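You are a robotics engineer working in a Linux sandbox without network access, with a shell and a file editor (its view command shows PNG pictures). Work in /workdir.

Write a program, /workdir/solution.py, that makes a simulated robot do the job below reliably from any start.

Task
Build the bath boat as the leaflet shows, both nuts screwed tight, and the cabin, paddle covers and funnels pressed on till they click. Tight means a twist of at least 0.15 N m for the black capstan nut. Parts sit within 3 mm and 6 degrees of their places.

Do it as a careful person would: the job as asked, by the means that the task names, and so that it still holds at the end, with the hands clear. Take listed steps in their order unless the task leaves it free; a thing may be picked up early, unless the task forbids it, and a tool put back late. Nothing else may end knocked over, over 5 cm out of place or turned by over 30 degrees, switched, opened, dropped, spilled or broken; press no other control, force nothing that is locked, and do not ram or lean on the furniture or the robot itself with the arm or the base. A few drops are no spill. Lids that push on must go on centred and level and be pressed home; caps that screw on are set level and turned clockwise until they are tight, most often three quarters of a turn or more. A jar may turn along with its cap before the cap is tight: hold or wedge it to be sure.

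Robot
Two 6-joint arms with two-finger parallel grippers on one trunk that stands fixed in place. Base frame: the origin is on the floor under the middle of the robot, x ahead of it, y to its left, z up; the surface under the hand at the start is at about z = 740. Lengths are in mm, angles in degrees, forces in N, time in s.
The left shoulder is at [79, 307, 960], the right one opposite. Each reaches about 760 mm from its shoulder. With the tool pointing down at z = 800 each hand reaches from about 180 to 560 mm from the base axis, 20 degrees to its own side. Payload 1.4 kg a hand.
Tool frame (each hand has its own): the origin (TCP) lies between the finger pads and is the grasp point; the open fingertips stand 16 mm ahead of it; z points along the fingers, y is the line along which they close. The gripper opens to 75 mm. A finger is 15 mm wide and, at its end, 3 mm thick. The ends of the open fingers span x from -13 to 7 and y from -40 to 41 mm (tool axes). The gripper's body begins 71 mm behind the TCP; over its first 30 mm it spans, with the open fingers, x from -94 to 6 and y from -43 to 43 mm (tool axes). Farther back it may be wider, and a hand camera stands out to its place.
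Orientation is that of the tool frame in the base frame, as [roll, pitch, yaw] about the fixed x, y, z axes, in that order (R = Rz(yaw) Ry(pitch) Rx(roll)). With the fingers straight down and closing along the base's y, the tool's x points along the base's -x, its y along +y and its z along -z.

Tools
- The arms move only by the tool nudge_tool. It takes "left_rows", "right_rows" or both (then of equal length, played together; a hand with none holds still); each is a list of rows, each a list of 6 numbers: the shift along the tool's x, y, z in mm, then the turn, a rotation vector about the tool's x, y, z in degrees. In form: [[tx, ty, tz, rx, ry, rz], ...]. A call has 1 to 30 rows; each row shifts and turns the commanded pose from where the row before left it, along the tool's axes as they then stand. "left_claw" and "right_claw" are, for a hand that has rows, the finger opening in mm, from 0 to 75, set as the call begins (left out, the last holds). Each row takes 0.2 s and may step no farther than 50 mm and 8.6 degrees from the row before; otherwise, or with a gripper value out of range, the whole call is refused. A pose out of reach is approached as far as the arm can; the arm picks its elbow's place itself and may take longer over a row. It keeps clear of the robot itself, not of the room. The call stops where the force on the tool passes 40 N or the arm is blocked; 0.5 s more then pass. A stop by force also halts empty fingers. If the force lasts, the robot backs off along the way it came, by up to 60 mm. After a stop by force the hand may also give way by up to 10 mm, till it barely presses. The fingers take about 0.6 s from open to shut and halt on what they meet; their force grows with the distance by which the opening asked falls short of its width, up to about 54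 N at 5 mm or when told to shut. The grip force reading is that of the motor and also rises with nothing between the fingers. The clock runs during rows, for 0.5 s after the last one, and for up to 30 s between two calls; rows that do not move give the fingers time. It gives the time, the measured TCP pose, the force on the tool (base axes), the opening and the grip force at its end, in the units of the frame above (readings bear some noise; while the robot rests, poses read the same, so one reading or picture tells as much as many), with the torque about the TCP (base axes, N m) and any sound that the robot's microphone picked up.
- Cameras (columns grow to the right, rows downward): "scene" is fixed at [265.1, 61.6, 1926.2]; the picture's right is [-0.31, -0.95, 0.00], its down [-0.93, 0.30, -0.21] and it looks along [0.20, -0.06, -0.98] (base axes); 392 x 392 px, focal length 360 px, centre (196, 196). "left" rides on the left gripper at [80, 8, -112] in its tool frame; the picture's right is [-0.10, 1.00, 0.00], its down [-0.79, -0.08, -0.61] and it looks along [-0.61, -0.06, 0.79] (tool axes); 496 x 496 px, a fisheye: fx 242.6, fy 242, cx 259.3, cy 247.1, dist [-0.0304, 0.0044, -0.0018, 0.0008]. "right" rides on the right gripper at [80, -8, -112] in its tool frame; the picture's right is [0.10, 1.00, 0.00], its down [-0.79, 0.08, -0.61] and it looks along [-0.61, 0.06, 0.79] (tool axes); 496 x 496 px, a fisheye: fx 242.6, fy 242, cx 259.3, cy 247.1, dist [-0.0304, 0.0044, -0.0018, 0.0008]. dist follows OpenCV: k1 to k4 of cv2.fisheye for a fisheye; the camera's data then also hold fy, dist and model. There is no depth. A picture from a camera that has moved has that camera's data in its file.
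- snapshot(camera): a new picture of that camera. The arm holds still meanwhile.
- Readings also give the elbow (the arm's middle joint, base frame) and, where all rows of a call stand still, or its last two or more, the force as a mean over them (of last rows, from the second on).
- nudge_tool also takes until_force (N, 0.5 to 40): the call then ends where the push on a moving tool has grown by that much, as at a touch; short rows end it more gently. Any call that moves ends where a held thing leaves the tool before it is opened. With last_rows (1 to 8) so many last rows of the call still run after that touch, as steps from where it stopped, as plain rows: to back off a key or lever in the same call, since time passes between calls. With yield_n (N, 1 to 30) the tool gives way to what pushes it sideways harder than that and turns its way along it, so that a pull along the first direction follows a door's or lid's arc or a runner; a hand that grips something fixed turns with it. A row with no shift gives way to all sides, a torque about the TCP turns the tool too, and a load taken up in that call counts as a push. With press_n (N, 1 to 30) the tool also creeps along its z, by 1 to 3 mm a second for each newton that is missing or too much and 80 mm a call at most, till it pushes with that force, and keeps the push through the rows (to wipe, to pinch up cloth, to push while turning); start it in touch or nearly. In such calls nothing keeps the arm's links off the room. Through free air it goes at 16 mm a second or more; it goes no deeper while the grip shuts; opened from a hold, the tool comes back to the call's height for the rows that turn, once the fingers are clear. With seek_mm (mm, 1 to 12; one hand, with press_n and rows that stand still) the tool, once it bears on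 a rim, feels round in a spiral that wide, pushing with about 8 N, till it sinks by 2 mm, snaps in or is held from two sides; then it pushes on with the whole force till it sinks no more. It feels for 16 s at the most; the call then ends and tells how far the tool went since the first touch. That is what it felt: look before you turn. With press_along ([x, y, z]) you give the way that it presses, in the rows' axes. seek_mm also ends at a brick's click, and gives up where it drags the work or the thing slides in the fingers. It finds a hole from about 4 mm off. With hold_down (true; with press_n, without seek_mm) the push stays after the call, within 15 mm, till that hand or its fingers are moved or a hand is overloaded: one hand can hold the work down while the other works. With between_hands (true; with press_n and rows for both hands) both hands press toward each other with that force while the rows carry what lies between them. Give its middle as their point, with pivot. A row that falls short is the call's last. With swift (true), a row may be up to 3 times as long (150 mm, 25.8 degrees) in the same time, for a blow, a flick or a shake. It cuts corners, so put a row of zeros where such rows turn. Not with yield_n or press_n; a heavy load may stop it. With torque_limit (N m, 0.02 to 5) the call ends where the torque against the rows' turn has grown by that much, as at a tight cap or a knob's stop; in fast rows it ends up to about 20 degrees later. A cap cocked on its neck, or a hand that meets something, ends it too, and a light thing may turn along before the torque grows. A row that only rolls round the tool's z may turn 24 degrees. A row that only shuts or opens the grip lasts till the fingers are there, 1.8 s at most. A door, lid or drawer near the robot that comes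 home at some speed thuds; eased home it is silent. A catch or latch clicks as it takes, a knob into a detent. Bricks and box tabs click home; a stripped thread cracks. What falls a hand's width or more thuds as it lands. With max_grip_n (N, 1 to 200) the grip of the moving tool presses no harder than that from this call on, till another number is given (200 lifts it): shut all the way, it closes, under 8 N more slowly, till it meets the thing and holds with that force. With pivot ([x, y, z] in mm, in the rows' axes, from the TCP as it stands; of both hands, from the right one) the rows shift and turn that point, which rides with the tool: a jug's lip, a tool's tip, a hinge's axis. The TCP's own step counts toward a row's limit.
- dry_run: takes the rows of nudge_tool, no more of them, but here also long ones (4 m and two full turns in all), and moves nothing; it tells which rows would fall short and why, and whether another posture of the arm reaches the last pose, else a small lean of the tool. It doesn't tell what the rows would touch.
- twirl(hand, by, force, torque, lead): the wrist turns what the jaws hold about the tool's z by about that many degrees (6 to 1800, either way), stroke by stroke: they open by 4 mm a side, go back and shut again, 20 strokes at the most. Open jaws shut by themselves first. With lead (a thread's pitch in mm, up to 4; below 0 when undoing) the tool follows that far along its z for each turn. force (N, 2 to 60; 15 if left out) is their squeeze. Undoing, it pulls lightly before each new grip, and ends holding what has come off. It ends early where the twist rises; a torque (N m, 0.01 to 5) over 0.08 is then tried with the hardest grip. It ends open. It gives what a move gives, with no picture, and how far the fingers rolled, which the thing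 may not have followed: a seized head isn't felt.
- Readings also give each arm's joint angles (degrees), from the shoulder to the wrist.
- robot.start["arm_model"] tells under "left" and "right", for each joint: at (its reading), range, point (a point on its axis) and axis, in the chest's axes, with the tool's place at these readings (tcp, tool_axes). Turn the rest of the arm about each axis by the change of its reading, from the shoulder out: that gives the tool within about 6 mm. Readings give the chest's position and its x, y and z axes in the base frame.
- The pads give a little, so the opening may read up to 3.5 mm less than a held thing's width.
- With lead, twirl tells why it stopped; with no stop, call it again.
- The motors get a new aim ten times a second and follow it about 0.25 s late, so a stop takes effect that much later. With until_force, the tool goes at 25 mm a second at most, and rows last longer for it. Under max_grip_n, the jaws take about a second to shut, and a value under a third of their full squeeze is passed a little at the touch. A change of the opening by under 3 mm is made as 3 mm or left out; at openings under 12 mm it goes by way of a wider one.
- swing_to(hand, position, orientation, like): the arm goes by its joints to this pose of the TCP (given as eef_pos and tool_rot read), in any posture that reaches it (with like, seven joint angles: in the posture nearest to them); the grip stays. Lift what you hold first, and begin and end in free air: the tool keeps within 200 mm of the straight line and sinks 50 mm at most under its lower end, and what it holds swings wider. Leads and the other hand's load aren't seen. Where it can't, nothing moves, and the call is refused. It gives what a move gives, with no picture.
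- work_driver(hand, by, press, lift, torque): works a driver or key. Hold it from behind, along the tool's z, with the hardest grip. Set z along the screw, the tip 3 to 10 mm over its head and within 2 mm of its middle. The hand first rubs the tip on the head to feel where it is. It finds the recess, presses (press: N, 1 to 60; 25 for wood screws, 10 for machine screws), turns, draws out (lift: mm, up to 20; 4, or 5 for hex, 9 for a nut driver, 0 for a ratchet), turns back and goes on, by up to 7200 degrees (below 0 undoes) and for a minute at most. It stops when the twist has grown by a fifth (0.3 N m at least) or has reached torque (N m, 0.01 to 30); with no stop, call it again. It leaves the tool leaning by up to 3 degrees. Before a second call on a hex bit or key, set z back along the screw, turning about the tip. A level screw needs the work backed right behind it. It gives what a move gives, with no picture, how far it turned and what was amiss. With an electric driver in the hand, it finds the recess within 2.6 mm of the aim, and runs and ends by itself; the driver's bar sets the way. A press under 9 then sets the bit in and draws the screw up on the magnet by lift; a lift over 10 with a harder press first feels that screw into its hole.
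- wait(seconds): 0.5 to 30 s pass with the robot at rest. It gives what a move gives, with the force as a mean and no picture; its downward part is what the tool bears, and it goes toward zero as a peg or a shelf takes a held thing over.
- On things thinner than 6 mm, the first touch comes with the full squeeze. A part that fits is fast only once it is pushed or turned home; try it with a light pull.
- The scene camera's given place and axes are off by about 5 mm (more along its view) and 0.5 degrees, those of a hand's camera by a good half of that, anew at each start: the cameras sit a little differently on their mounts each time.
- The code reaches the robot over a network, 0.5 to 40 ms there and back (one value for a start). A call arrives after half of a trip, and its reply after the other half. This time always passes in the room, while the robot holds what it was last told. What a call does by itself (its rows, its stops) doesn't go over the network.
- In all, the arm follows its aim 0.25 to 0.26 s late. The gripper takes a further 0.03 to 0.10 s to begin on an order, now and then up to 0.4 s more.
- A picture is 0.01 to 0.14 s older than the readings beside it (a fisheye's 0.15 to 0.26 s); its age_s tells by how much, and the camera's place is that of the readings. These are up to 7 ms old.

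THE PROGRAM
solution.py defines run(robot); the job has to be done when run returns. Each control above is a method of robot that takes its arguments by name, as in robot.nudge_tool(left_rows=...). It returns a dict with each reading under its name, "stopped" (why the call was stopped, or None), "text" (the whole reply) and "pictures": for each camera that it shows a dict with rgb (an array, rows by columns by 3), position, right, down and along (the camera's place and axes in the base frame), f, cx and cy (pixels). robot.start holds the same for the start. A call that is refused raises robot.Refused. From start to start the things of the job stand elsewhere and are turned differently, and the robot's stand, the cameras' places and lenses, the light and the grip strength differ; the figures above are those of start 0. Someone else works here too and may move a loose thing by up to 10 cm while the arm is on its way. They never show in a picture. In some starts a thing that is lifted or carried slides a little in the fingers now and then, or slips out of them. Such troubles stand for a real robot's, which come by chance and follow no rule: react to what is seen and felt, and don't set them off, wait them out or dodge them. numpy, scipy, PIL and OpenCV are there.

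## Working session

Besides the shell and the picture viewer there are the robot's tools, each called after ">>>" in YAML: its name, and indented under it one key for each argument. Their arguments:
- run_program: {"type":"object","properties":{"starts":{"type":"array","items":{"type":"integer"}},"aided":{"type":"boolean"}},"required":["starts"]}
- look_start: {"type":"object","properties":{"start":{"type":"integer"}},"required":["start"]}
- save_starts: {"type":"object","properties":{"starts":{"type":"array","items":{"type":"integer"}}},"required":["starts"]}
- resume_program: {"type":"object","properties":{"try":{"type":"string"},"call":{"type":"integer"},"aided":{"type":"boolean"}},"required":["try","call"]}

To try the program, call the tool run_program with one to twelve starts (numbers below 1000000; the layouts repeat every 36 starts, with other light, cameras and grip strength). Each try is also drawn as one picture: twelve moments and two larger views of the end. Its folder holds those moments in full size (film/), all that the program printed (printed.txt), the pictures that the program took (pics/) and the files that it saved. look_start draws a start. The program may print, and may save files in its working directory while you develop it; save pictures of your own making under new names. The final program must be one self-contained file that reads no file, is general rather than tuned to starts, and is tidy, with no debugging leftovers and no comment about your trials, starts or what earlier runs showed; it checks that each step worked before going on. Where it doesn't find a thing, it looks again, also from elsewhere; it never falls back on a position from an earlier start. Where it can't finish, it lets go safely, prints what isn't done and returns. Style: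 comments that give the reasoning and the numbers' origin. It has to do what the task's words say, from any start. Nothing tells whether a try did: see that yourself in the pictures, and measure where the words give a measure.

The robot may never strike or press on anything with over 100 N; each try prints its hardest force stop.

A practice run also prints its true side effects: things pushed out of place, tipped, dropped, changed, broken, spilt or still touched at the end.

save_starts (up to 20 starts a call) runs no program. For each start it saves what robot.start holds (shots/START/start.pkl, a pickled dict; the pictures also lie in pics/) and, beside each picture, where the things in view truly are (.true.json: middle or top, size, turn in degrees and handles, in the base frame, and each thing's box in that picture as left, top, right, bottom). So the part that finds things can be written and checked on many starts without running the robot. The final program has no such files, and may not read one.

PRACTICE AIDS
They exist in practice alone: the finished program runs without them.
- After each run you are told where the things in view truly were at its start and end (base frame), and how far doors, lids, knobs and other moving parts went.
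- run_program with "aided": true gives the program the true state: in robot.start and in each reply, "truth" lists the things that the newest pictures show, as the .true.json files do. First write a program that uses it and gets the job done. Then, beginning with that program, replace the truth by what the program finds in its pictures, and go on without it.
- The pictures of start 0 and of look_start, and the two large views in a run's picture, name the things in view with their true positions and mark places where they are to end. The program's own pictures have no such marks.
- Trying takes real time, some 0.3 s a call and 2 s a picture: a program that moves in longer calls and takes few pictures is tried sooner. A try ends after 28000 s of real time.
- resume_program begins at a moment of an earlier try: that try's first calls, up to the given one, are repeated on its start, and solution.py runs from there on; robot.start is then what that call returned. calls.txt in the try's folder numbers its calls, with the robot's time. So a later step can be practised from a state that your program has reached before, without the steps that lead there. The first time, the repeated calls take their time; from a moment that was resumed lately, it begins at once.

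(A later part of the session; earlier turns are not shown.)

```bash
cd /workdir && cat src/b_parts.py
```

```text
from a_geometry import *

# --------------------------------------------------------------------- parts
# All dimensions were measured in close-up pictures. Each part has its origin in the middle of
# its underside (the wheels: on their axle), with x towards the bow and z up as in the finished boat.

PLAN = [(-150, 37), (85, 37), (115, 28), (137.4, 13.8), (150, 0), (137.4, -13.8), (115, -28), (85, -37), (-150, -37)]
INSIDE = [(-146, 33), (84.4, 33), (113.3, 24.3), (134.8, 10.7), (144.6, 0), (134.8, -10.7), (113.3, -24.3), (84.4, -33),
          (-146, -33)]
RIM, DECK, CABIN, ROOF = 38.4, 4.5, 35.0, 4.6   # heights
POSTS, PEGS = (-86.0, 74.0), (-31.0, -3.0)      # x of the hull's threaded posts and of the cabin's pegs
SOCKET = (84.2, 25.0)                           # where the mast stands on the wooden holder

# A finger's sections: z, x of its back and of its front, thickness.
FINGER = ((16, -5.9, 6.3, 2.7), (-11, -25.9, 6.6, 7.3), (-45.8, -46, 6.7, 21.5), (-57, -65, 9.5, 22.4))


def hull_shape():
    s = Shape(1.5).prism(PLAN, 0, RIM, BLUE).box(-184, -150, -6.7, 6.7, 26, RIM, BLUE).prism(INSIDE, 3.2, RIM, None)
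    s.box(-178, -154, -2.5, 2.5, 26, RIM, None).box(-14, -6, 33, 37, 26.2, RIM, None).box(-14, -6, -37, -33, 26.2, RIM, None)
    s.box(2.7, 60, -12.7, 12.7, 3.2, 8.6, BLUE).box(5.5, 57.2, -9.9, 9.9, 3.2, 8.6, None)
    for x in POSTS:
        s.cylinder(x, 0, 6.8, 3.2, 37.8, BLUE).cylinder(x, 0, 3.6, 37.8, 59.2, BLUE)
    return s.finish()


def deck_shape():
    s = Shape(1.5).prism(PLAN, 0, DECK, BROWN).box(-47, 37, -15, 15, DECK, 17, BROWN).cylinder(-127, 0, 5.2, DECK, 19.3, BROWN)
    s.cylinder(112, 0, 7.3, DECK, 18.5, BROWN).cylinder(112, 0, 4.1, DECK, 18.5, None)
    for x, y, post in ((-25.2, 29.3, POSTS[0]), (4.8, 29.3, POSTS[1])):
        s.cylinder(x, y, 2.6, DECK, 13.1, BROWN).cylinder(x, -y, 2.6, DECK, 13.1, BROWN).cylinder(post, 0, 4.3, 0, DECK, None)
    return s.finish()


def rudder_shape():
    return Shape().box(-11.4, 11.4, -1.5, 1.5, 0, 35.3, YELLOW).box(-13.5, 13.5, -6.5, 6.5, 35.3, 47, YELLOW).finish()


def wheels_shape():
    s = Shape().cylinder(0, 0, 3, -39, 39, ORANGE, turn(x=90)).cylinder(0, 0, 6.4, -14.2, 14.2, ORANGE, turn(x=90))
    for side in (90, -90):   # the paddles may stand at any angle, so the space they sweep has no set colour
        s.cylinder(0, 0, 23.5, 42.3, 54, GLARE, turn(x=side), False).cylinder(0, 0, 24, 39, 42.3, ORANGE, turn(x=side))
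    return s.finish()


def bar_shape():
    return Shape().box(-25, 25, -8.8, 8.8, 0, 19.6, STEEL).finish()


def nut_shape():
    return Shape().cylinder(0, 0, 13, 0, 19, BLACK).cylinder(0, 0, 4.3, 0, 19, None).finish()


def cabin_shape():
    s = Shape().box(-47, 47, -19.5, 19.5, 0, CABIN, WHITE).box(-44, 44, -16.5, 16.5, 0, CABIN - 3, None)
    for x in PEGS:
        s.cylinder(x, 0, 3.7, CABIN, 53, WHITE)
    for x in range(-34, 35, 17):
        for side in (90, -90):
            s.cylinder(0, 0, 3.7, 19.5, 19.8, PANE, shift(x, 0, 23.1) @ turn(x=side))
    return s.finish()


def cover_shape(colour):
    arch = [(-31, 0), (-25.6, 10.9), (-12.1, 17.9), (12.1, 17.9), (25.6, 10.9), (31, 0)]
    return Shape().box(-28, 28, 3.2, 18.3, 0, 16.4, colour).prism(arch, 18.25, -3.2, colour, turn(x=90)).finish()


def roof_shape():
    s = Shape().box(-53, 53, -24, 24, 0, ROOF, TEAL).box(21.6, 41.6, -10.2, 10.2, ROOF, 15.4, TEAL)
    for x in PEGS:
        s.cylinder(x, 0, 4.3, 0, ROOF, None)
    return s.finish()


def funnel_shape():
    return Shape().cylinder(0, 0, 10.6, 0, 32.4, YELLOW).cylinder(0, 0, 10.6, 32.4, 42, BLACK).cylinder(0, 0, 4.6, 0, 20, None).finish()


def wheelhouse_shape():
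    s = Shape().box(-14, 14, -14, 14, 0, 25.5, CREAM).box(-15.5, 15.5, -15.5, 15.5, 25.5, 28, CREAM)
    for angle in range(0, 360, 90):
        s.box(14, 14.3, -9, 9, 12.2, 21.1, PANE, turn(z=angle))
    return s.finish()


def ring_shape():
    return Shape().torus(12.4, 5.1, 5.1, STRIPED).finish()


def mast_shape():
    s = Shape().cylinder(0, 0, 3.6, 0, 72, WHITE).cylinder(0, 0, 8, 45.7, 57, PURPLE)
    return s.cylinder(0, 0, 4.5, 72, 79, YELLOW, outlined=False).finish()


def holder_shape():
    """The wooden stand of the wheels and the mast, with its origin on the table under the wheels."""
    s = Shape(1.5).box(-38, 113, -41, 41, 0, 8, WOOD).box(68, 98, -26, -15, 8, 26, WOOD)
    for y in (-25, 25):
        s.box(-10, 10, y - 3, y + 3, 8, 40, WOOD).box(-4, 4, y - 3, y + 3, 31, 40, None)
    return s.cylinder(*SOCKET, 7.3, 8, 22, WOOD).cylinder(*SOCKET, 4.1, 8, 22, None).finish()


def hand_shapes(opening):
    """The fingers, and the gripper's body as far as it hides things from the camera."""
    fingers = Shape(1.5)
    for side in (1, -1):
        rings = [[(x, side * (opening / 2 + y), z) for x, y in ((back, 0), (front, 0), (front, thick), (back, thick))]
                 for z, back, front, thick in FINGER]
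        for low, high in zip(rings, rings[1:]):
            fingers.loft(low, high, HAND)
    return fingers.finish()


HAND_BODY = Shape(20).box(-94, 9, -62, 62, -240, -54, HAND).finish()


def resting(shape, R):
    """The pose in which a shape, turned by R, lies on the plane z = 0 with its middle over the origin."""
    middle = apply(R, shape.middle)
    return shift(-middle[0], -middle[1], -apply(R, shape.corners)[:, 2].min()) @ R


class Thing:
    """A body with a pose: in the base frame, or in the tool's frame while an arm holds it.

    colours: those that give it away in a picture. rests: the ways it can be laid down.
    folds: how often it looks the same in a turn about its own z (0: round). perch: its height on the holder.
    pinches: where the fingers can take it, as (middle, the axis they close along, width, how poor a hold that is).
    """

    def __init__(self, name, shape, colours=(), pinches=(), rests=(turn(),), folds=1, perch=0.0):
        self.name, self.shape, self.colours, self.pinches, self.folds = name, shape, colours, pinches, folds
        self.rests = [resting(shape, R) for R in rests]
        self.stands = [raised(resting(shape, turn()), perch)] if perch else self.rests   # how it may be found
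        self.symmetries = np.array([turn(z=angle) for angle in np.arange(0, 360, 360 / (folds or 24))])
        if name == 'wheels':
            self.symmetries = np.array([turn(y=angle) @ S for angle in range(0, 360, 15) for S in self.symmetries])
        side = np.sort(shape.high - shape.low)
        self.least = 0.04 * side[1] * side[2] if name in ('mast', 'life ring') else 0.15 * side[0] * side[2]
        self.T, self.holder, self.states = None, None, None

    def pose(self):
        return self.holder.pose() @ self.T if self.holder else self.T

    def middle(self):
        return apply(self.pose(), self.shape.middle)


def kit():
    X, Y, Z = 0, 1, 2
    on_side = (turn(), turn(x=90), turn(x=-90))
    nut = nut_shape(), [BLACK], [((0, 0, 13), X, 26, 0)]
    funnel = funnel_shape(), [YELLOW], [((0, 0, 31), X, 21.2, 0), ((0, 0, 21), Z, 42, 1)], on_side[:2]
    cover = [((0, 8, 12), X, 56, 0), ((0, 0, 11), Y, 36.5, 0.3)]
    return [
        Thing('hull', hull_shape(), [BLUE], [((x, y, 30), Y, 4, 0) for x in (-26, 6) for y in (-35, 35)]),
        Thing('deck', deck_shape(), [BROWN],
              [((-8, 0, 13), Y, 30, 0)] + [((-10.2, y, 11.8), X, 35.2, 2) for y in (-29.3, 29.3)]),
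        Thing('wheels', wheels_shape(), [ORANGE], [((0, 0, 0), X, 12.8, 0)], folds=2, perch=10),
        Thing('rudder', rudder_shape(), [YELLOW], [((0, 1.7, 42.7), X, 27, 0)], [turn(x=82)], 2),
        Thing('cabin', cabin_shape(), [WHITE], [((0, 0, 28), Y, 39, 0), ((-17, 0, 45), X, 35.4, 1)]
              + [((15, y, CABIN / 2), Z, CABIN, 1) for y in (-14, 14)], on_side),
        Thing('green cover', cover_shape(GREEN), [GREEN], cover),
        Thing('red cover', cover_shape(RED), [RED], cover),
        Thing('roof', roof_shape(), [TEAL], [((31.6, 0, 12), axis, 20.2, 0) for axis in (X, Y)]),
        Thing('first nut', *nut, folds=0),
        Thing('second nut', *nut, folds=0),
        Thing('first funnel', *funnel, folds=0),
        Thing('second funnel', *funnel, folds=0),
        Thing('life ring', ring_shape(), [RED], [((0, 0, 5.1), X, 35, 0)], folds=0),
        Thing('mast', mast_shape(), [PURPLE], [((0, 0, 51.3), X, 16, 0)], [turn(x=85)], 0, perch=8),
        Thing('ballast bar', bar_shape(), [STEEL], [((0, 0, 15), Y, 17.6, 0), ((0, 0, 15), X, 50, 0.5)], folds=2),
        Thing('wheelhouse', wheelhouse_shape(), [CREAM], [((0, 0, 25), X, 31, 0)], folds=4),
        Thing('holder', holder_shape())]


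class Slot:
    """Where a part belongs: its pose on the part below, and how far it slides down to get there."""

    def __init__(self, part, base, T, depth):
        self.part, self.base, self.T, self.depth = part, base, T, depth


# The leaflet's steps, in its order.
SLOTS = (
    Slot('rudder', 'hull', shift(-166, 0, RIM - 35.3), 35.3),
    Slot('wheels', 'hull', shift(-10, 0, 29.3), 10),
    Slot('ballast bar', 'hull', shift(31.3, 0, 3.2), 5.4),
    Slot('deck', 'hull', shift(z=RIM), 20.8),
    Slot('first nut', 'hull', shift(POSTS[0], 0, RIM + DECK), 16.3),
    Slot('second nut', 'hull', shift(POSTS[1], 0, RIM + DECK), 16.3),
    Slot('cabin', 'deck', shift(-5, 0, DECK), 12.5),
    Slot('green cover', 'deck', shift(-10.2, -40, DECK), 8.6),
    Slot('red cover', 'deck', shift(-10.2, 40, DECK) @ turn(z=180), 8.6),
    Slot('roof', 'cabin', shift(z=CABIN), 18),
    Slot('first funnel', 'cabin', shift(PEGS[0], 0, CABIN + ROOF), 13.4),
    Slot('second funnel', 'cabin', shift(PEGS[1], 0, CABIN + ROOF), 13.4),
    Slot('wheelhouse', 'roof', shift(31.6, 0, ROOF), 10.8),
    Slot('life ring', 'deck', shift(-127, 0, DECK), 12),
    Slot('mast', 'deck', shift(112, 0, DECK), 14))
```

```bash
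cd /workdir && cat src/a_geometry.py
```

```text
from itertools import product
from types import SimpleNamespace

import cv2
import numpy as np
from scipy.linalg import eigh
from scipy.spatial.transform import Rotation

# ------------------------------------------------------------------ geometry
# Poses are 4 x 4 matrices in mm. A twist is (shift in mm, rotation vector in degrees).

RAD = np.pi / 180
UP = np.array([0.0, 0.0, 1.0])


def unit(v):
    v = np.asarray(v, float)
    return v / (np.linalg.norm(v, axis=-1, keepdims=True) + 1e-12)


def rot(vector):
    return cv2.Rodrigues(np.asarray(vector, float) * RAD)[0]


def about(axis, angle):
    """Rotation matrices about axis 0, 1 or 2 for any array of angles."""
    R = np.zeros(np.shape(angle) + (3, 3))
    i, j = (axis + 1) % 3, (axis + 2) % 3
    R[..., axis, axis] = 1
    R[..., i, i] = R[..., j, j] = np.cos(np.multiply(angle, RAD))
    R[..., j, i] = np.sin(np.multiply(angle, RAD))
    R[..., i, j] = -R[..., j, i]
    return R


def rotvec(R):
    return Rotation.from_matrix(R[:3, :3]).as_rotvec(degrees=True)


def frame(R=None, p=(0, 0, 0)):
    R = np.eye(3) if R is None else R[..., :3, :3]
    T = np.zeros(np.broadcast_shapes(R.shape[:-2], np.shape(p)[:-1]) + (4, 4))
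    T[..., :3, :3], T[..., :3, 3], T[..., 3, 3] = R, p, 1
    return T


def shift(x=0.0, y=0.0, z=0.0):
    return frame(None, (x, y, z))


def turn(x=0.0, y=0.0, z=0.0):
    return frame(rot((x, y, z)))


def inv(T):
    return frame(T[:3, :3].T, -T[:3, :3].T @ T[:3, 3])


def apply(T, points):
    """Points moved by a pose, or by each of a stack of poses."""
    return np.asarray(points, float) @ np.swapaxes(T[..., :3, :3], -1, -2) + (T[:3, 3] if T.ndim == 2 else T[:, None, :3, 3])


def twisted(T, twist):
    """T, shifted and turned about its own origin along the outer frame's axes."""
    return frame(rot(twist[3:]) @ T[:3, :3], T[:3, 3] + twist[:3])


def twist_to(A, B):
    return np.r_[B[:3, 3] - A[:3, 3], rotvec(B[:3, :3] @ A[:3, :3].T)]


def lever(offset):
    """Maps a body's twist about one point to its twist about the point that lies offset from it."""
    G = np.eye(6)
    G[:3, 3:] = np.cross(np.eye(3), offset).T * RAD
    return G


def both(R):
    """Turns both halves of a twist into other axes."""
    return np.kron(np.eye(2), R[:3, :3])


def raised(T, height):
    return shift(z=height) @ T


def heading(v):
    return np.degrees(np.arctan2(v[1], v[0]))


def wrap(angle):
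    return (angle + 180) % 360 - 180


def angle_between(a, b):
    return np.degrees(np.arccos(np.clip(unit(a) @ unit(b), -1, 1)))


def cross(a, b):
    return np.stack([a[..., 1] * b[..., 2] - a[..., 2] * b[..., 1], a[..., 2] * b[..., 0] - a[..., 0] * b[..., 2],
                     a[..., 0] * b[..., 1] - a[..., 1] * b[..., 0]], -1)


# -------------------------------------------------------------------- shapes

(TABLE, BLUE, BROWN, ORANGE, YELLOW, TEAL, GREEN, RED, PURPLE, WHITE, CREAM, STEEL, BLACK, WOOD, PANE,
 STRIPED, HAND, GLARE, SHADED) = range(19)
PALE = (WHITE, CREAM, STEEL)
UNKNOWN = -1


class Shape:
    """A union of convex solids. A hole cuts the solids that were added before it.

    Besides the solids (for ray casting) it holds points along its sharp edges and
    along the axes of its round parts, from which the outline in a picture follows.
    """

    def __init__(self, spacing=1.0):
        self.spacing = spacing
        self.solids, self.edges, self.tubes, self.corners = [], [], [], []

    def _along(self, a, b):
        n = max(1, int(round(np.linalg.norm(b - a) / self.spacing)))
        return np.c_[a + np.outer((np.arange(n) + 0.5) / n, b - a), np.tile(unit(b - a), (n, 1))]

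    def loft(self, low, high, colour, T=np.eye(4)):
        """The convex solid between two polygons with matching corners."""
        low, high = apply(T, low), apply(T, high)
        middle = np.r_[low, high].mean(0)
        n = len(low)
        faces = [low[:3], high[:3]] + [(low[i - 1], low[i], (high[i - 1] + high[i]) / 2) for i in range(n)]
        planes = []
        for a, b, c in faces:
            normal = unit(np.cross(b - a, c - a))
            normal = normal * np.sign(normal @ (a - middle))
            planes.append(np.r_[normal, normal @ a])
        self.solids.append((np.array(planes), None, colour))
        for i in range(n):
            self.edges += [self._along(low[i - 1], low[i]), self._along(high[i - 1], high[i]),
                           self._along(low[i], high[i])]
        if colour is not None:
            self.corners += [low, high]
        return self

    def prism(self, outline, z0, z1, colour, T=np.eye(4)):
        return self.loft([(x, y, z0) for x, y in outline], [(x, y, z1) for x, y in outline], colour, T)

    def box(self, x0, x1, y0, y1, z0, z1, colour, T=np.eye(4)):
        return self.prism([(x0, y0), (x1, y0), (x1, y1), (x0, y1)], z0, z1, colour, T)

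    def cylinder(self, x, y, radius, z0, z1, colour, T=np.eye(4), outlined=True):
        a, b = apply(T, [(x, y, z0), (x, y, z1)])
        axis = unit(b - a)
        self.solids.append((np.array([np.r_[axis, axis @ b], np.r_[-axis, -axis @ a]]), np.r_[a, axis, radius], colour))
        n = max(12, int(round(2 * np.pi * radius / self.spacing)))
        phi = (np.arange(n) + 0.5) * 2 * np.pi / n
        out = np.c_[np.cos(phi), np.sin(phi), 0 * phi] @ T[:3, :3].T
        if outlined:
            self.edges += [np.c_[end + radius * out, np.cross(axis, out)] for end in (a, b)]
        if colour is not None:
            self.corners += [end + radius * out[::max(1, n // 12)] for end in (a, b)]
            if outlined:
                line = self._along(a, b)
                self.tubes.append(np.c_[line, np.full(len(line), radius)])
        return self

    def torus(self, radius, thickness, z, colour):
        for angle in range(0, 360, 20):
            self.cylinder(radius, 0, thickness - 0.15, -2.6, 2.6, colour, shift(z=z) @ turn(z=angle) @ turn(x=90), False)
        phi = np.linspace(0, 2 * np.pi, 90, endpoint=False)
        self.tubes.append(np.c_[radius * np.cos(phi), radius * np.sin(phi), 0 * phi + z,
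                                -np.sin(phi), np.cos(phi), 0 * phi, 0 * phi + thickness])
        return self

    def finish(self, prune=True):
        self.planes = np.vstack([s[0] for s in self.solids])
        self.first = np.cumsum([0] + [len(s[0]) for s in self.solids[:-1]])
        self.round = [i for i, s in enumerate(self.solids) if s[1] is not None]
        self.axes = np.array([self.solids[i][1] for i in self.round]).reshape(-1, 7)
        self.colours = np.array([UNKNOWN if s[2] is None else s[2] for s in self.solids])
        self.holes = np.flatnonzero(self.colours == UNKNOWN)
        self.corners = np.vstack(self.corners)
        self.low, self.high = self.corners.min(0), self.corners.max(0)
        self.middle = (self.low + self.high) / 2
        self.radius = np.linalg.norm(self.corners - self.middle, axis=1).max()
        self.tubes = np.vstack(self.tubes) if self.tubes else np.zeros((0, 7))
        self.edges = np.vstack(self.edges) if self.edges else np.zeros((0, 6))
        # Probe round each edge: it is real unless the material there is absent, solid or flat.
        tangent = self.edges[:, 3:]
        u = unit(cross(tangent, np.array([[0.31, 0.53, 0.79]])))
        v = cross(tangent, u)
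        ring = np.array([self.material(self.edges[:, :3] + 0.2 * (np.cos(a) * u + np.sin(a) * v))
                         for a in np.arange(16) * np.pi / 8])
        filled = (ring != UNKNOWN).sum(0)
        painted = (np.where(ring == UNKNOWN, 99, ring).min(0) != ring.max(0)) & (filled > 0)
        real = (filled > 0) & (filled < 16) & ((filled != 8) | painted)
        self.concave = (filled > 8) & ~painted
        if prune:
            self.edges, self.concave = self.edges[real], self.concave[real]
        self.real = real
        points = np.vstack([self.corners, self.edges[:, :3], self.tubes[:, :3]])
        self.skeleton = points[np.unique(np.rint(points / 12), axis=0, return_index=True)[1]]   # a point in each 12 mm cube
        return self

    def material(self, points):
        """The colour at each point, UNKNOWN outside."""
        inside = np.maximum.reduceat(points @ self.planes[:, :3].T - self.planes[:, 3], self.first, axis=1) < 0
        for i, (*a, radius) in zip(self.round, self.axes):
            inside[:, i] &= np.linalg.norm(cross(points - a[:3], np.array([a[3:]])), axis=1) < radius
        last = inside.shape[1] - 1 - np.argmax(inside[:, ::-1], axis=1)
        return np.where(inside.any(1), self.colours[last], UNKNOWN)

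    def cast(self, origin, rays, up):
        """Distance to the first surface along each unit ray, and the colour there."""
        slope = rays @ self.planes[:, :3].T
        slope[np.abs(slope) < 1e-9] = 1e-9
        t = (self.planes[:, 3] - self.planes[:, :3] @ origin) / slope
        near = np.maximum.reduceat(np.where(slope < 0, t, 0), self.first, axis=1)
        far = np.minimum.reduceat(np.where(slope > 0, t, np.inf), self.first, axis=1)
        if self.round:
            axis = self.axes[:, 3:6]
            offset = origin - self.axes[:, :3]
            offset = offset - axis * (offset * axis).sum(1, keepdims=True)
            a, b = 1 - (rays @ axis.T) ** 2 + 1e-9, rays @ offset.T
            disc = b * b - a * ((offset ** 2).sum(1) - self.axes[:, 6] ** 2)
            root = np.sqrt(np.maximum(disc, 0))
            near[:, self.round] = np.maximum(near[:, self.round], (-b - root) / a)
            far[:, self.round] = np.where(disc > 0, np.minimum(far[:, self.round], (-b + root) / a), -1)
        hit = near.copy()
        for h in list(self.holes) * (2 if len(self.holes) > 1 else 1):
            part = hit[:, :h]
            np.copyto(part, far[:, h:h + 1], where=(part >= near[:, h:h + 1] - 1e-6) & (part < far[:, h:h + 1]))
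        hit[hit >= far] = np.inf
        hit[:, self.holes] = np.inf
        which = hit.argmin(1)
        distance = hit[np.arange(len(rays)), which]
        # Pale paint shows only where it faces up; elsewhere it takes its colour from the table.
        # Any face seen at under 11 degrees mirrors its surroundings instead of showing its own colour.
        face, colour = t == distance[:, None], self.colours[which]
        lit = (face & (np.sign(slope) * (self.planes[:, :3] @ up) < -0.5)).any(1)
        colour = np.where(np.isin(colour, PALE) & ~lit, SHADED, colour)
        colour = np.where((face & (np.abs(slope) < 0.19)).any(1), GLARE, colour)
        return distance, np.where(np.isfinite(distance), colour, UNKNOWN)

    def outline(self, eye, stride=1):
        """Candidate edge points and tangents as seen from eye: sharp edges and the limbs of round parts."""
        centre, tangent, radius = self.tubes[::stride, :3], self.tubes[::stride, 3:6], self.tubes[::stride, 6:]
        to_eye = eye - centre
        to_eye = to_eye - tangent * (to_eye * tangent).sum(1, keepdims=True)
        lean = np.minimum(radius / (np.linalg.norm(to_eye, axis=1, keepdims=True) + 1e-9), 1)
        to_eye = unit(to_eye)
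        side = cross(tangent, to_eye) * np.sqrt(1 - lean ** 2)
        limbs = [centre + radius * (lean * to_eye + sign * side) for sign in (1, -1)]
        return (np.vstack([self.edges[::stride, :3]] + limbs), np.vstack([self.edges[::stride, 3:], tangent, tangent]),
                np.r_[self.concave[::stride], np.zeros(2 * len(centre), bool)])


def cast_scene(bodies, rays, up=UP):
    """Ray casting from the camera's origin into bodies, a list of (shape, pose in the camera's frame)."""
    distance, colour, owner = np.full(len(rays), np.inf), np.full(len(rays), UNKNOWN), np.full(len(rays), -1)
    for k, (shape, T) in enumerate(bodies):
        middle = apply(T, shape.middle)
        close = np.flatnonzero(middle @ middle - np.maximum(rays @ middle, 0) ** 2 < (shape.radius + 1) ** 2)
        if len(close):
            d, c = shape.cast(-T[:3, :3].T @ T[:3, 3], rays[close] @ T[:3, :3], up @ T[:3, :3])
            nearer = d < distance[close]
            i = close[nearer]
            distance[i], colour[i], owner[i] = d[nearer], c[nearer], k
    return distance, colour, owner
```

```bash
cd /workdir && cat src/c_vision.py
```

```text
from a_geometry import *

# -------------------------------------------------------------------- vision

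TABLE_Z = 740.0
TABLE_RGB = np.array([170.0, 150.0, 123.0])   # pictures are scaled so that the table has this colour

# Chroma is red - green and blue - green, both over the brightness. Sheen and shade move a paint along
# a line in it. Per colour: that line's two ends, the spread about it, and the range of brightness (table: 1).
PAINT = {
    TABLE: ((0.11, -0.15), (0.25, -0.31), 0.025, (0.45, 1.08)), BLUE: ((-0.08, 0.2), (-0.55, 0.85), 0.09, (0.1, 1.1)),
    BROWN: ((0.46, -0.37), (0.7, -0.5), 0.05, (0.15, 1.1)), ORANGE: ((0.7, -0.52), (1.1, -0.7), 0.07, (0.25, 1.2)),
    YELLOW: ((0.22, -0.62), (0.42, -0.95), 0.1, (0.3, 1.5)), TEAL: ((-0.35, -0.18), (-0.9, -0.18), 0.07, (0.15, 1.1)),
    GREEN: ((-0.22, -0.42), (-0.72, -0.8), 0.09, (0.15, 1.3)), RED: ((0.7, -0.17), (1.45, -0.15), 0.08, (0.15, 1.2)),
    PURPLE: ((0.3, 0.25), (0.65, 0.95), 0.12, (0.15, 1.1)), WHITE: ((0.03, -0.08), (0.1, -0.13), 0.035, (1.12, 4)),
    CREAM: ((0.03, -0.12), (0.17, -0.3), 0.035, (1.2, 4)), STEEL: ((-0.02, -0.03), (0.08, -0.1), 0.025, (0.85, 4)),
    BLACK: ((0.05, -0.06), (0.2, -0.24), 0.04, (0.0, 0.43)), WOOD: ((0.33, -0.33), (0.48, -0.42), 0.04, (0.25, 1.2)),
    PANE: ((-0.05, -0.02), (-0.4, 0.25), 0.06, (0.1, 0.75)), HAND: ((0.07, -0.08), (0.23, -0.26), 0.04, (0.0, 0.48)),
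    SHADED: ((0.02, -0.06), (0.25, -0.31), 0.04, (0.35, 4)),
}
NEUTRAL = PALE + (BLACK, HAND, STRIPED, SHADED)
TONE = np.zeros(SHADED + 2)   # 1: brighter than whatever borders on it, -1: darker
TONE[list(PALE)], TONE[[BLACK, HAND, PANE]] = 1, -1


def chroma(rgb):
    light = rgb.mean(-1) + 3
    return (rgb[..., 0] - rgb[..., 1]) / light, (rgb[..., 2] - rgb[..., 1]) / light, light / TABLE_RGB.mean()


def likeness(features, colour):
    """0 to 1: how well pixels match a colour."""
    if colour == GLARE:
        return np.full(features[0].shape, 0.8)
    if colour == STRIPED:
        return np.maximum(likeness(features, RED), likeness((*features[:2], features[2] + 0.5), WHITE))
    u, v, light = features
    if colour == BLACK:   # it may gleam, and is a plain grey then
        light = np.where(u - v < 0.2, np.minimum(light, np.maximum(0.3, light - 0.55)), light)
    (u0, v0), (u1, v1), spread, (darkest, brightest) = PAINT[colour]
    u, v, du, dv = u - u0, v - v0, u1 - u0, v1 - v0
    along = np.clip((u * du + v * dv) / (du * du + dv * dv), 0, 1)
    off = ((u - along * du) ** 2 + (v - along * dv) ** 2) / (spread + 0.006 / light) ** 2   # dark pixels are grainier
    off = off + (np.maximum(np.maximum(darkest - light, light - brightest), 0) / 0.06) ** 2
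    return 1 / (1 + off * off / 8)


class Picture:
    """One picture with its lens. self.T is the camera's pose (x right, y down, z ahead)."""

    def __init__(self, data, usual=TABLE_RGB):
        self.focal = np.array([data['f'], data['fy']], float)
        self.centre = np.array([data['cx'], data['cy']], float)
        self.dist = np.array(data['dist'], float)
        axes = Rotation.from_matrix(np.c_[data['right'], data['down'], data['along']]).as_matrix()
        self.T = frame(axes, data['position'])
        self.raw = np.asarray(data['rgb'])
        self.size = self.raw.shape[0]
        self.table = self.table_colour(usual)
        self.rgb = self.raw.astype(np.float32) * (TABLE_RGB / self.table).astype(np.float32)
        self.rgb /= self.lighting()[..., None]
        self.maps = {}

    def table_colour(self, usual):
        """The median colour where the middle of the table is in view: it undoes colour cast and exposure."""
        pixels = np.stack(np.meshgrid(*[np.arange(0, self.size, 5)] * 2), -1).reshape(-1, 2)
        x, y, _ = self.on_plane(pixels, TABLE_Z).T
        rgb = self.raw[pixels[:, 1], pixels[:, 0]].astype(float)
        u, v, light = chroma(rgb)
        table = (np.abs(x - 460) < 170) & (np.abs(y) < 450) & (np.hypot(u - 0.15, v + 0.2) < 0.15) & (light > 0.5)
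        return np.median(rgb[table], axis=0) if table.sum() > 150 else usual

    def lighting(self):
        """How bright the table is round each pixel: this takes out the arm's soft shadow."""
        u, v, light = chroma(cv2.resize(self.rgb, None, fx=0.25, fy=0.25, interpolation=cv2.INTER_AREA))
        weight, local = likeness((u, v, np.minimum(light, 1)), TABLE), 1.0
        for above in (1.5, 1.15, 1.12, 1.12):
            w = (weight * (light < above * local) * (light > 0.72 * local)).astype(np.float32)
            local = (cv2.GaussianBlur(w * light, (0, 0), 6) + 0.02) / (cv2.GaussianBlur(w, (0, 0), 6) + 0.02)
        return cv2.resize(local.astype(np.float32), (self.size, self.size))

    def on_plane(self, pixels, z):
        """Where the rays through these pixels meet a level plane; far off if they don't."""
        rays = self.rays(pixels) @ self.T[:3, :3].T
        return self.T[:3, 3] + rays * ((z - self.T[2, 3]) / np.minimum(rays[..., 2:], -0.02))

    def project(self, X):
        """Pixels of points given in the camera's frame."""
        r = np.hypot(X[..., 0], X[..., 1]) + 1e-9
        theta = np.arctan2(r, X[..., 2])
        t2, k = np.minimum(theta * theta, 2), self.dist
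        return self.centre + self.focal * X[..., :2] * (theta * (1 + t2 * (k[0] + t2 * (k[1] + t2 * (k[2] + t2 * k[3])))) / r)[..., None]

    def rays(self, pixels):
        xy = (np.asarray(pixels, float) - self.centre) / self.focal
        bent = np.linalg.norm(xy, axis=-1, keepdims=True) + 1e-9
        theta, k = bent, self.dist
        for _ in range(5):
            t2 = theta * theta
            theta = bent / (1 + t2 * (k[0] + t2 * (k[1] + t2 * (k[2] + t2 * k[3]))))
        return np.concatenate([xy * np.sin(theta) / bent, np.cos(theta)], -1)

    def shows(self, pixels, margin=5):
        inside = (pixels.min(-1) > margin) & (pixels.max(-1) < self.size - 1 - margin)
        return inside & (np.linalg.norm(pixels - self.centre, axis=-1) < 252 - margin)   # the fisheye's circle

    def sample(self, pixels, image=None):
        flat = pixels.reshape(len(pixels), -1, 2).astype(np.float32)
        image = self.rgb if image is None else image
        values = cv2.remap(image, flat, None, cv2.INTER_LINEAR, borderMode=cv2.BORDER_REPLICATE)
        return values.reshape(pixels.shape[:-1] + image.shape[2:])

    def likeness(self, colour):
        if colour not in self.maps:
            if 'chroma' not in self.maps:
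                self.maps['chroma'] = chroma(cv2.GaussianBlur(self.rgb, (0, 0), 0.7))
            self.maps[colour] = likeness(self.maps['chroma'], colour).astype(np.float32)
        return self.maps[colour]


class Edges:
    """The edge points of a shape that a picture should show, with the colours on both sides."""

    def __init__(self, picture, shape, T, others=(), spacing=1.5):
        scale = picture.focal[0] / max(np.linalg.norm(apply(T, shape.middle)), 90)
        stride = max(1, int(spacing / (scale * shape.spacing)))
        point, tangent, concave = shape.outline(-T[:3, :3].T @ T[:3, 3], stride)
        P = apply(T, point)
        keep = picture.shows(picture.project(P)) & (P[:, 2] > 5)
        bodies = [(shape, T)] + list(others)
        distance = np.linalg.norm(P, axis=1)
        keep[keep] = cast_scene(bodies, unit(P[keep]))[0] > distance[keep] - 0.7
        point, tangent, concave, P, distance = point[keep], tangent[keep], concave[keep], P[keep], distance[keep]
        pixel = picture.project(P)
        along = picture.project(P + 0.1 * tangent @ T[:3, :3].T) - pixel
        length = np.linalg.norm(along, axis=1) * 10 * shape.spacing * stride
        normal = unit(along)[:, ::-1] * [1, -1]
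        probes = picture.rays(np.vstack([pixel + s * normal for s in (-0.25, 0.25, -1.8, 1.8)]))
        depth, colour, owner = (x.reshape(4, -1) for x in cast_scene(bodies, probes, picture.T[2, :3]))
        # Drop points that something nearer borders on, those that aren't on this shape's skin,
        # and creases so close to a border that the picture can't show the two apart.
        keep = ~((owner > 0) & (depth < distance - 2)).any(0) & (owner[:2] == 0).any(0)
        keep &= (colour[0] != colour[1]) | ((colour[2] == colour[0]) & (colour[3] == colour[0]))
        keep &= (colour[0] == colour[1]) | (colour[2] != colour[3])
        solid = (colour != UNKNOWN) & (colour != GLARE)
        colour = colour[2:]
        keep &= solid[:2].any(0) & solid[2:].any(0)
        self.point, self.tangent, self.colour = point[keep], tangent[keep], colour[:, keep]
        self.border = (self.colour[0] != self.colour[1]) & (self.colour != GLARE).all(0)
        # A shaded pale face against the table hardly shows, and its own shadow is easily taken for it.
        self.border &= ~((self.colour == SHADED).any(0) & (self.colour == UNKNOWN).any(0))
        self.hued = self.border & ~np.isin(self.colour, NEUTRAL + (UNKNOWN, PANE)).all(0)
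        self.weight = (np.minimum(length, 6) * np.where(concave, 0.25, 1))[keep] * np.where(self.border, 1, 0.6)
        self.place(picture, T)

    def place(self, picture, T):
        P, tangent = apply(T, self.point), self.tangent @ T[:3, :3].T
        self.pixel = picture.project(P)
        self.normal = unit(picture.project(P + 0.1 * tangent) - self.pixel)[:, ::-1] * [1, -1]
        across = unit(cross(P, tangent))
        gain = 10 * ((picture.project(P + 0.1 * across) - self.pixel) * self.normal).sum(1, keepdims=True)
        self.jacobian = gain * np.c_[across, cross(P - T[:3, 3], across) * RAD]

    def search(self, picture, reach):
        """For each point, the offset (px) of the best edge along its normal and a 0 to 1 trust in it."""
        step = 0.5 if reach < 5 else 1.0
        lag = int(round(2 / step))
        s = np.arange(-int(reach / step) - lag, int(reach / step) + lag + 1) * step
        line = self.pixel[:, None] + s[:, None] * self.normal[:, None]
        aside = 0.7 * self.normal[:, None, ::-1] * [1, -1]
        profile = (picture.sample(line + aside) + picture.sample(line - aside)) / 2
        features = chroma(profile)
        like = np.zeros((2,) + profile.shape[:2])
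        for colour in set(self.colour.ravel()) - {UNKNOWN}:
            rows = (self.colour == colour).any(0)
            match = np.zeros(profile.shape[:2])
            match[rows] = likeness([f[rows] for f in features], SHADED if colour in PALE else colour)
            for side in (0, 1):
                like[side] += match * (self.colour[side] == colour)[:, None]
                free = (self.colour[side] == UNKNOWN) & (self.colour[1 - side] == colour)
                like[side][free] = 1 - (0.5 if colour in NEUTRAL else 0.85) * match[free]
        fits = (0.08 + like[0][:, :-2 * lag]) * (0.08 + like[1][:, 2 * lag:])
        tone = (TONE[self.colour[1]] - TONE[self.colour[0]])[:, None]
        fits *= np.where(tone * (features[2][:, 2 * lag:] - features[2][:, :-2 * lag]) < 0, 0.2, 1)
        # Shadow and shading scale a colour. The direction in colour space that best tells the two sides
        # apart (Fisher's) therefore discounts both, and a shadow beside an edge doesn't shift it.
        before, after = profile[:, :-2 * lag], profile[:, 2 * lag:]
        direction = after - before
        spread_a, spread_b = 0.1 * before, 0.1 * after
        noise = 5.0 ** 2
        aa, bb, ab = noise + (spread_a ** 2).sum(-1), noise + (spread_b ** 2).sum(-1), (spread_a * spread_b).sum(-1)
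        da, db, det = (direction * spread_a).sum(-1), (direction * spread_b).sum(-1), aa * bb - ab * ab
        direction = (direction - spread_a * ((bb * da - ab * db) / det)[..., None]
                     - spread_b * ((aa * db - ab * da) / det)[..., None]) / noise
        direction /= np.sqrt(np.maximum((direction * (after - before)).sum(-1), 1e-6))[..., None]
        half = max(1, lag // 2)
        slope = profile[:, 2 * half:] - profile[:, :-2 * half]
        n = fits.shape[1]
        left, mid, right = ((slope[:, lag - half + k:lag - half + k + n] * direction).sum(-1) for k in (-1, 0, 1))
        peak = (mid >= left) & (mid > right) & (mid > 0)
        strength = np.where(peak, mid * mid / (mid * mid + np.where(self.hued, 1.0, 0.2)[:, None]), 0) * fits
        s = s[lag:-lag]
        best = np.argmax(strength * np.exp(-0.5 * (s / (0.7 * reach)) ** 2), axis=1)
        rows = np.arange(len(best))
        left, mid, right = left[rows, best], mid[rows, best], right[rows, best]
        fraction = np.clip(0.5 * (right - left) / np.maximum(2 * mid - left - right, 1e-6), -0.5, 0.5)
        return s[best] + step * fraction, np.minimum(strength[rows, best], 1)


class Fit:
    """A pose in the camera's frame and its information matrix.

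    score is the share of the outline (length, in px) that matched; support is that share among
    the edges which fix the worst direction: long sides that match don't vouch for the ends.
    """

    def __init__(self, T, information=np.zeros((6, 6)), score=0.0, support=0.0, length=0.0):
        self.T, self.information, self.score, self.support, self.length = T, information, score, support, length


def fit_pose(picture, shape, T, prior, others=(), reaches=(6, 4, 2.5, 2), anchor=None, spacing=1.5):
    """Pull a shape's outline onto the picture's edges. prior is the information that ties it to anchor."""
    anchor = T if anchor is None else anchor
    edges = None
    for k, reach in enumerate(reaches):
        if edges is None or k == len(reaches) - 1 or moved > 1.5:
            edges, moved = Edges(picture, shape, T, others, spacing if reach < 5 else max(spacing, 3)), 0
        else:
            edges.place(picture, T)
        if len(edges.point) < 8:
            return Fit(T)
        offset, trust = edges.search(picture, reach)
        if reach > 5:   # from afar only borders between colours can be told apart
            trust = trust * edges.border
        J, step = edges.jacobian, np.zeros(6)
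        for width in np.geomspace(0.6 * reach, max(0.45, 0.18 * reach), 6):
            # Edge errors are about 0.4 px and alike over some 8 px of outline.
            weight = edges.weight * trust / (1 + ((offset - J @ step) / width) ** 2) ** 1.5 / (8 * 0.4 ** 2)
            information = (J.T * weight) @ J
            step = np.linalg.solve(information + prior + 1e-6 * np.eye(6),
                                   J.T @ (weight * offset) + prior @ twist_to(T, anchor))
        moved += np.abs(J @ step).max()
        T = twisted(T, step)
    good = trust * np.exp(-0.5 * ((offset - J @ step) / 0.7) ** 2)
    weight = edges.weight * np.where(edges.border, 1, 0.35)
    support = eigh((J.T * weight * good) @ J + 3 * prior, (J.T * weight) @ J + 3 * prior, eigvals_only=True)[0]
    return Fit(T, information, weight @ good / weight.sum(), support, weight.sum())


def search_pose(picture, shape, T, covariance, others=()):
    """fit_pose, searching as widely as the covariance of the expected pose T calls for."""
    edges = Edges(picture, shape, T, others, 6)
    if len(edges.point) < 4:
        return Fit(T)
    reach = min(2.5 * np.sqrt(((edges.jacobian @ covariance) * edges.jacobian).sum(1).max()), 40)
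    reaches = [r for r in (32, 20, 12, 7, 4.5) if r < 1.5 * reach] + [3, 2, 2]
    return fit_pose(picture, shape, T, np.linalg.inv(covariance), others, reaches)
```

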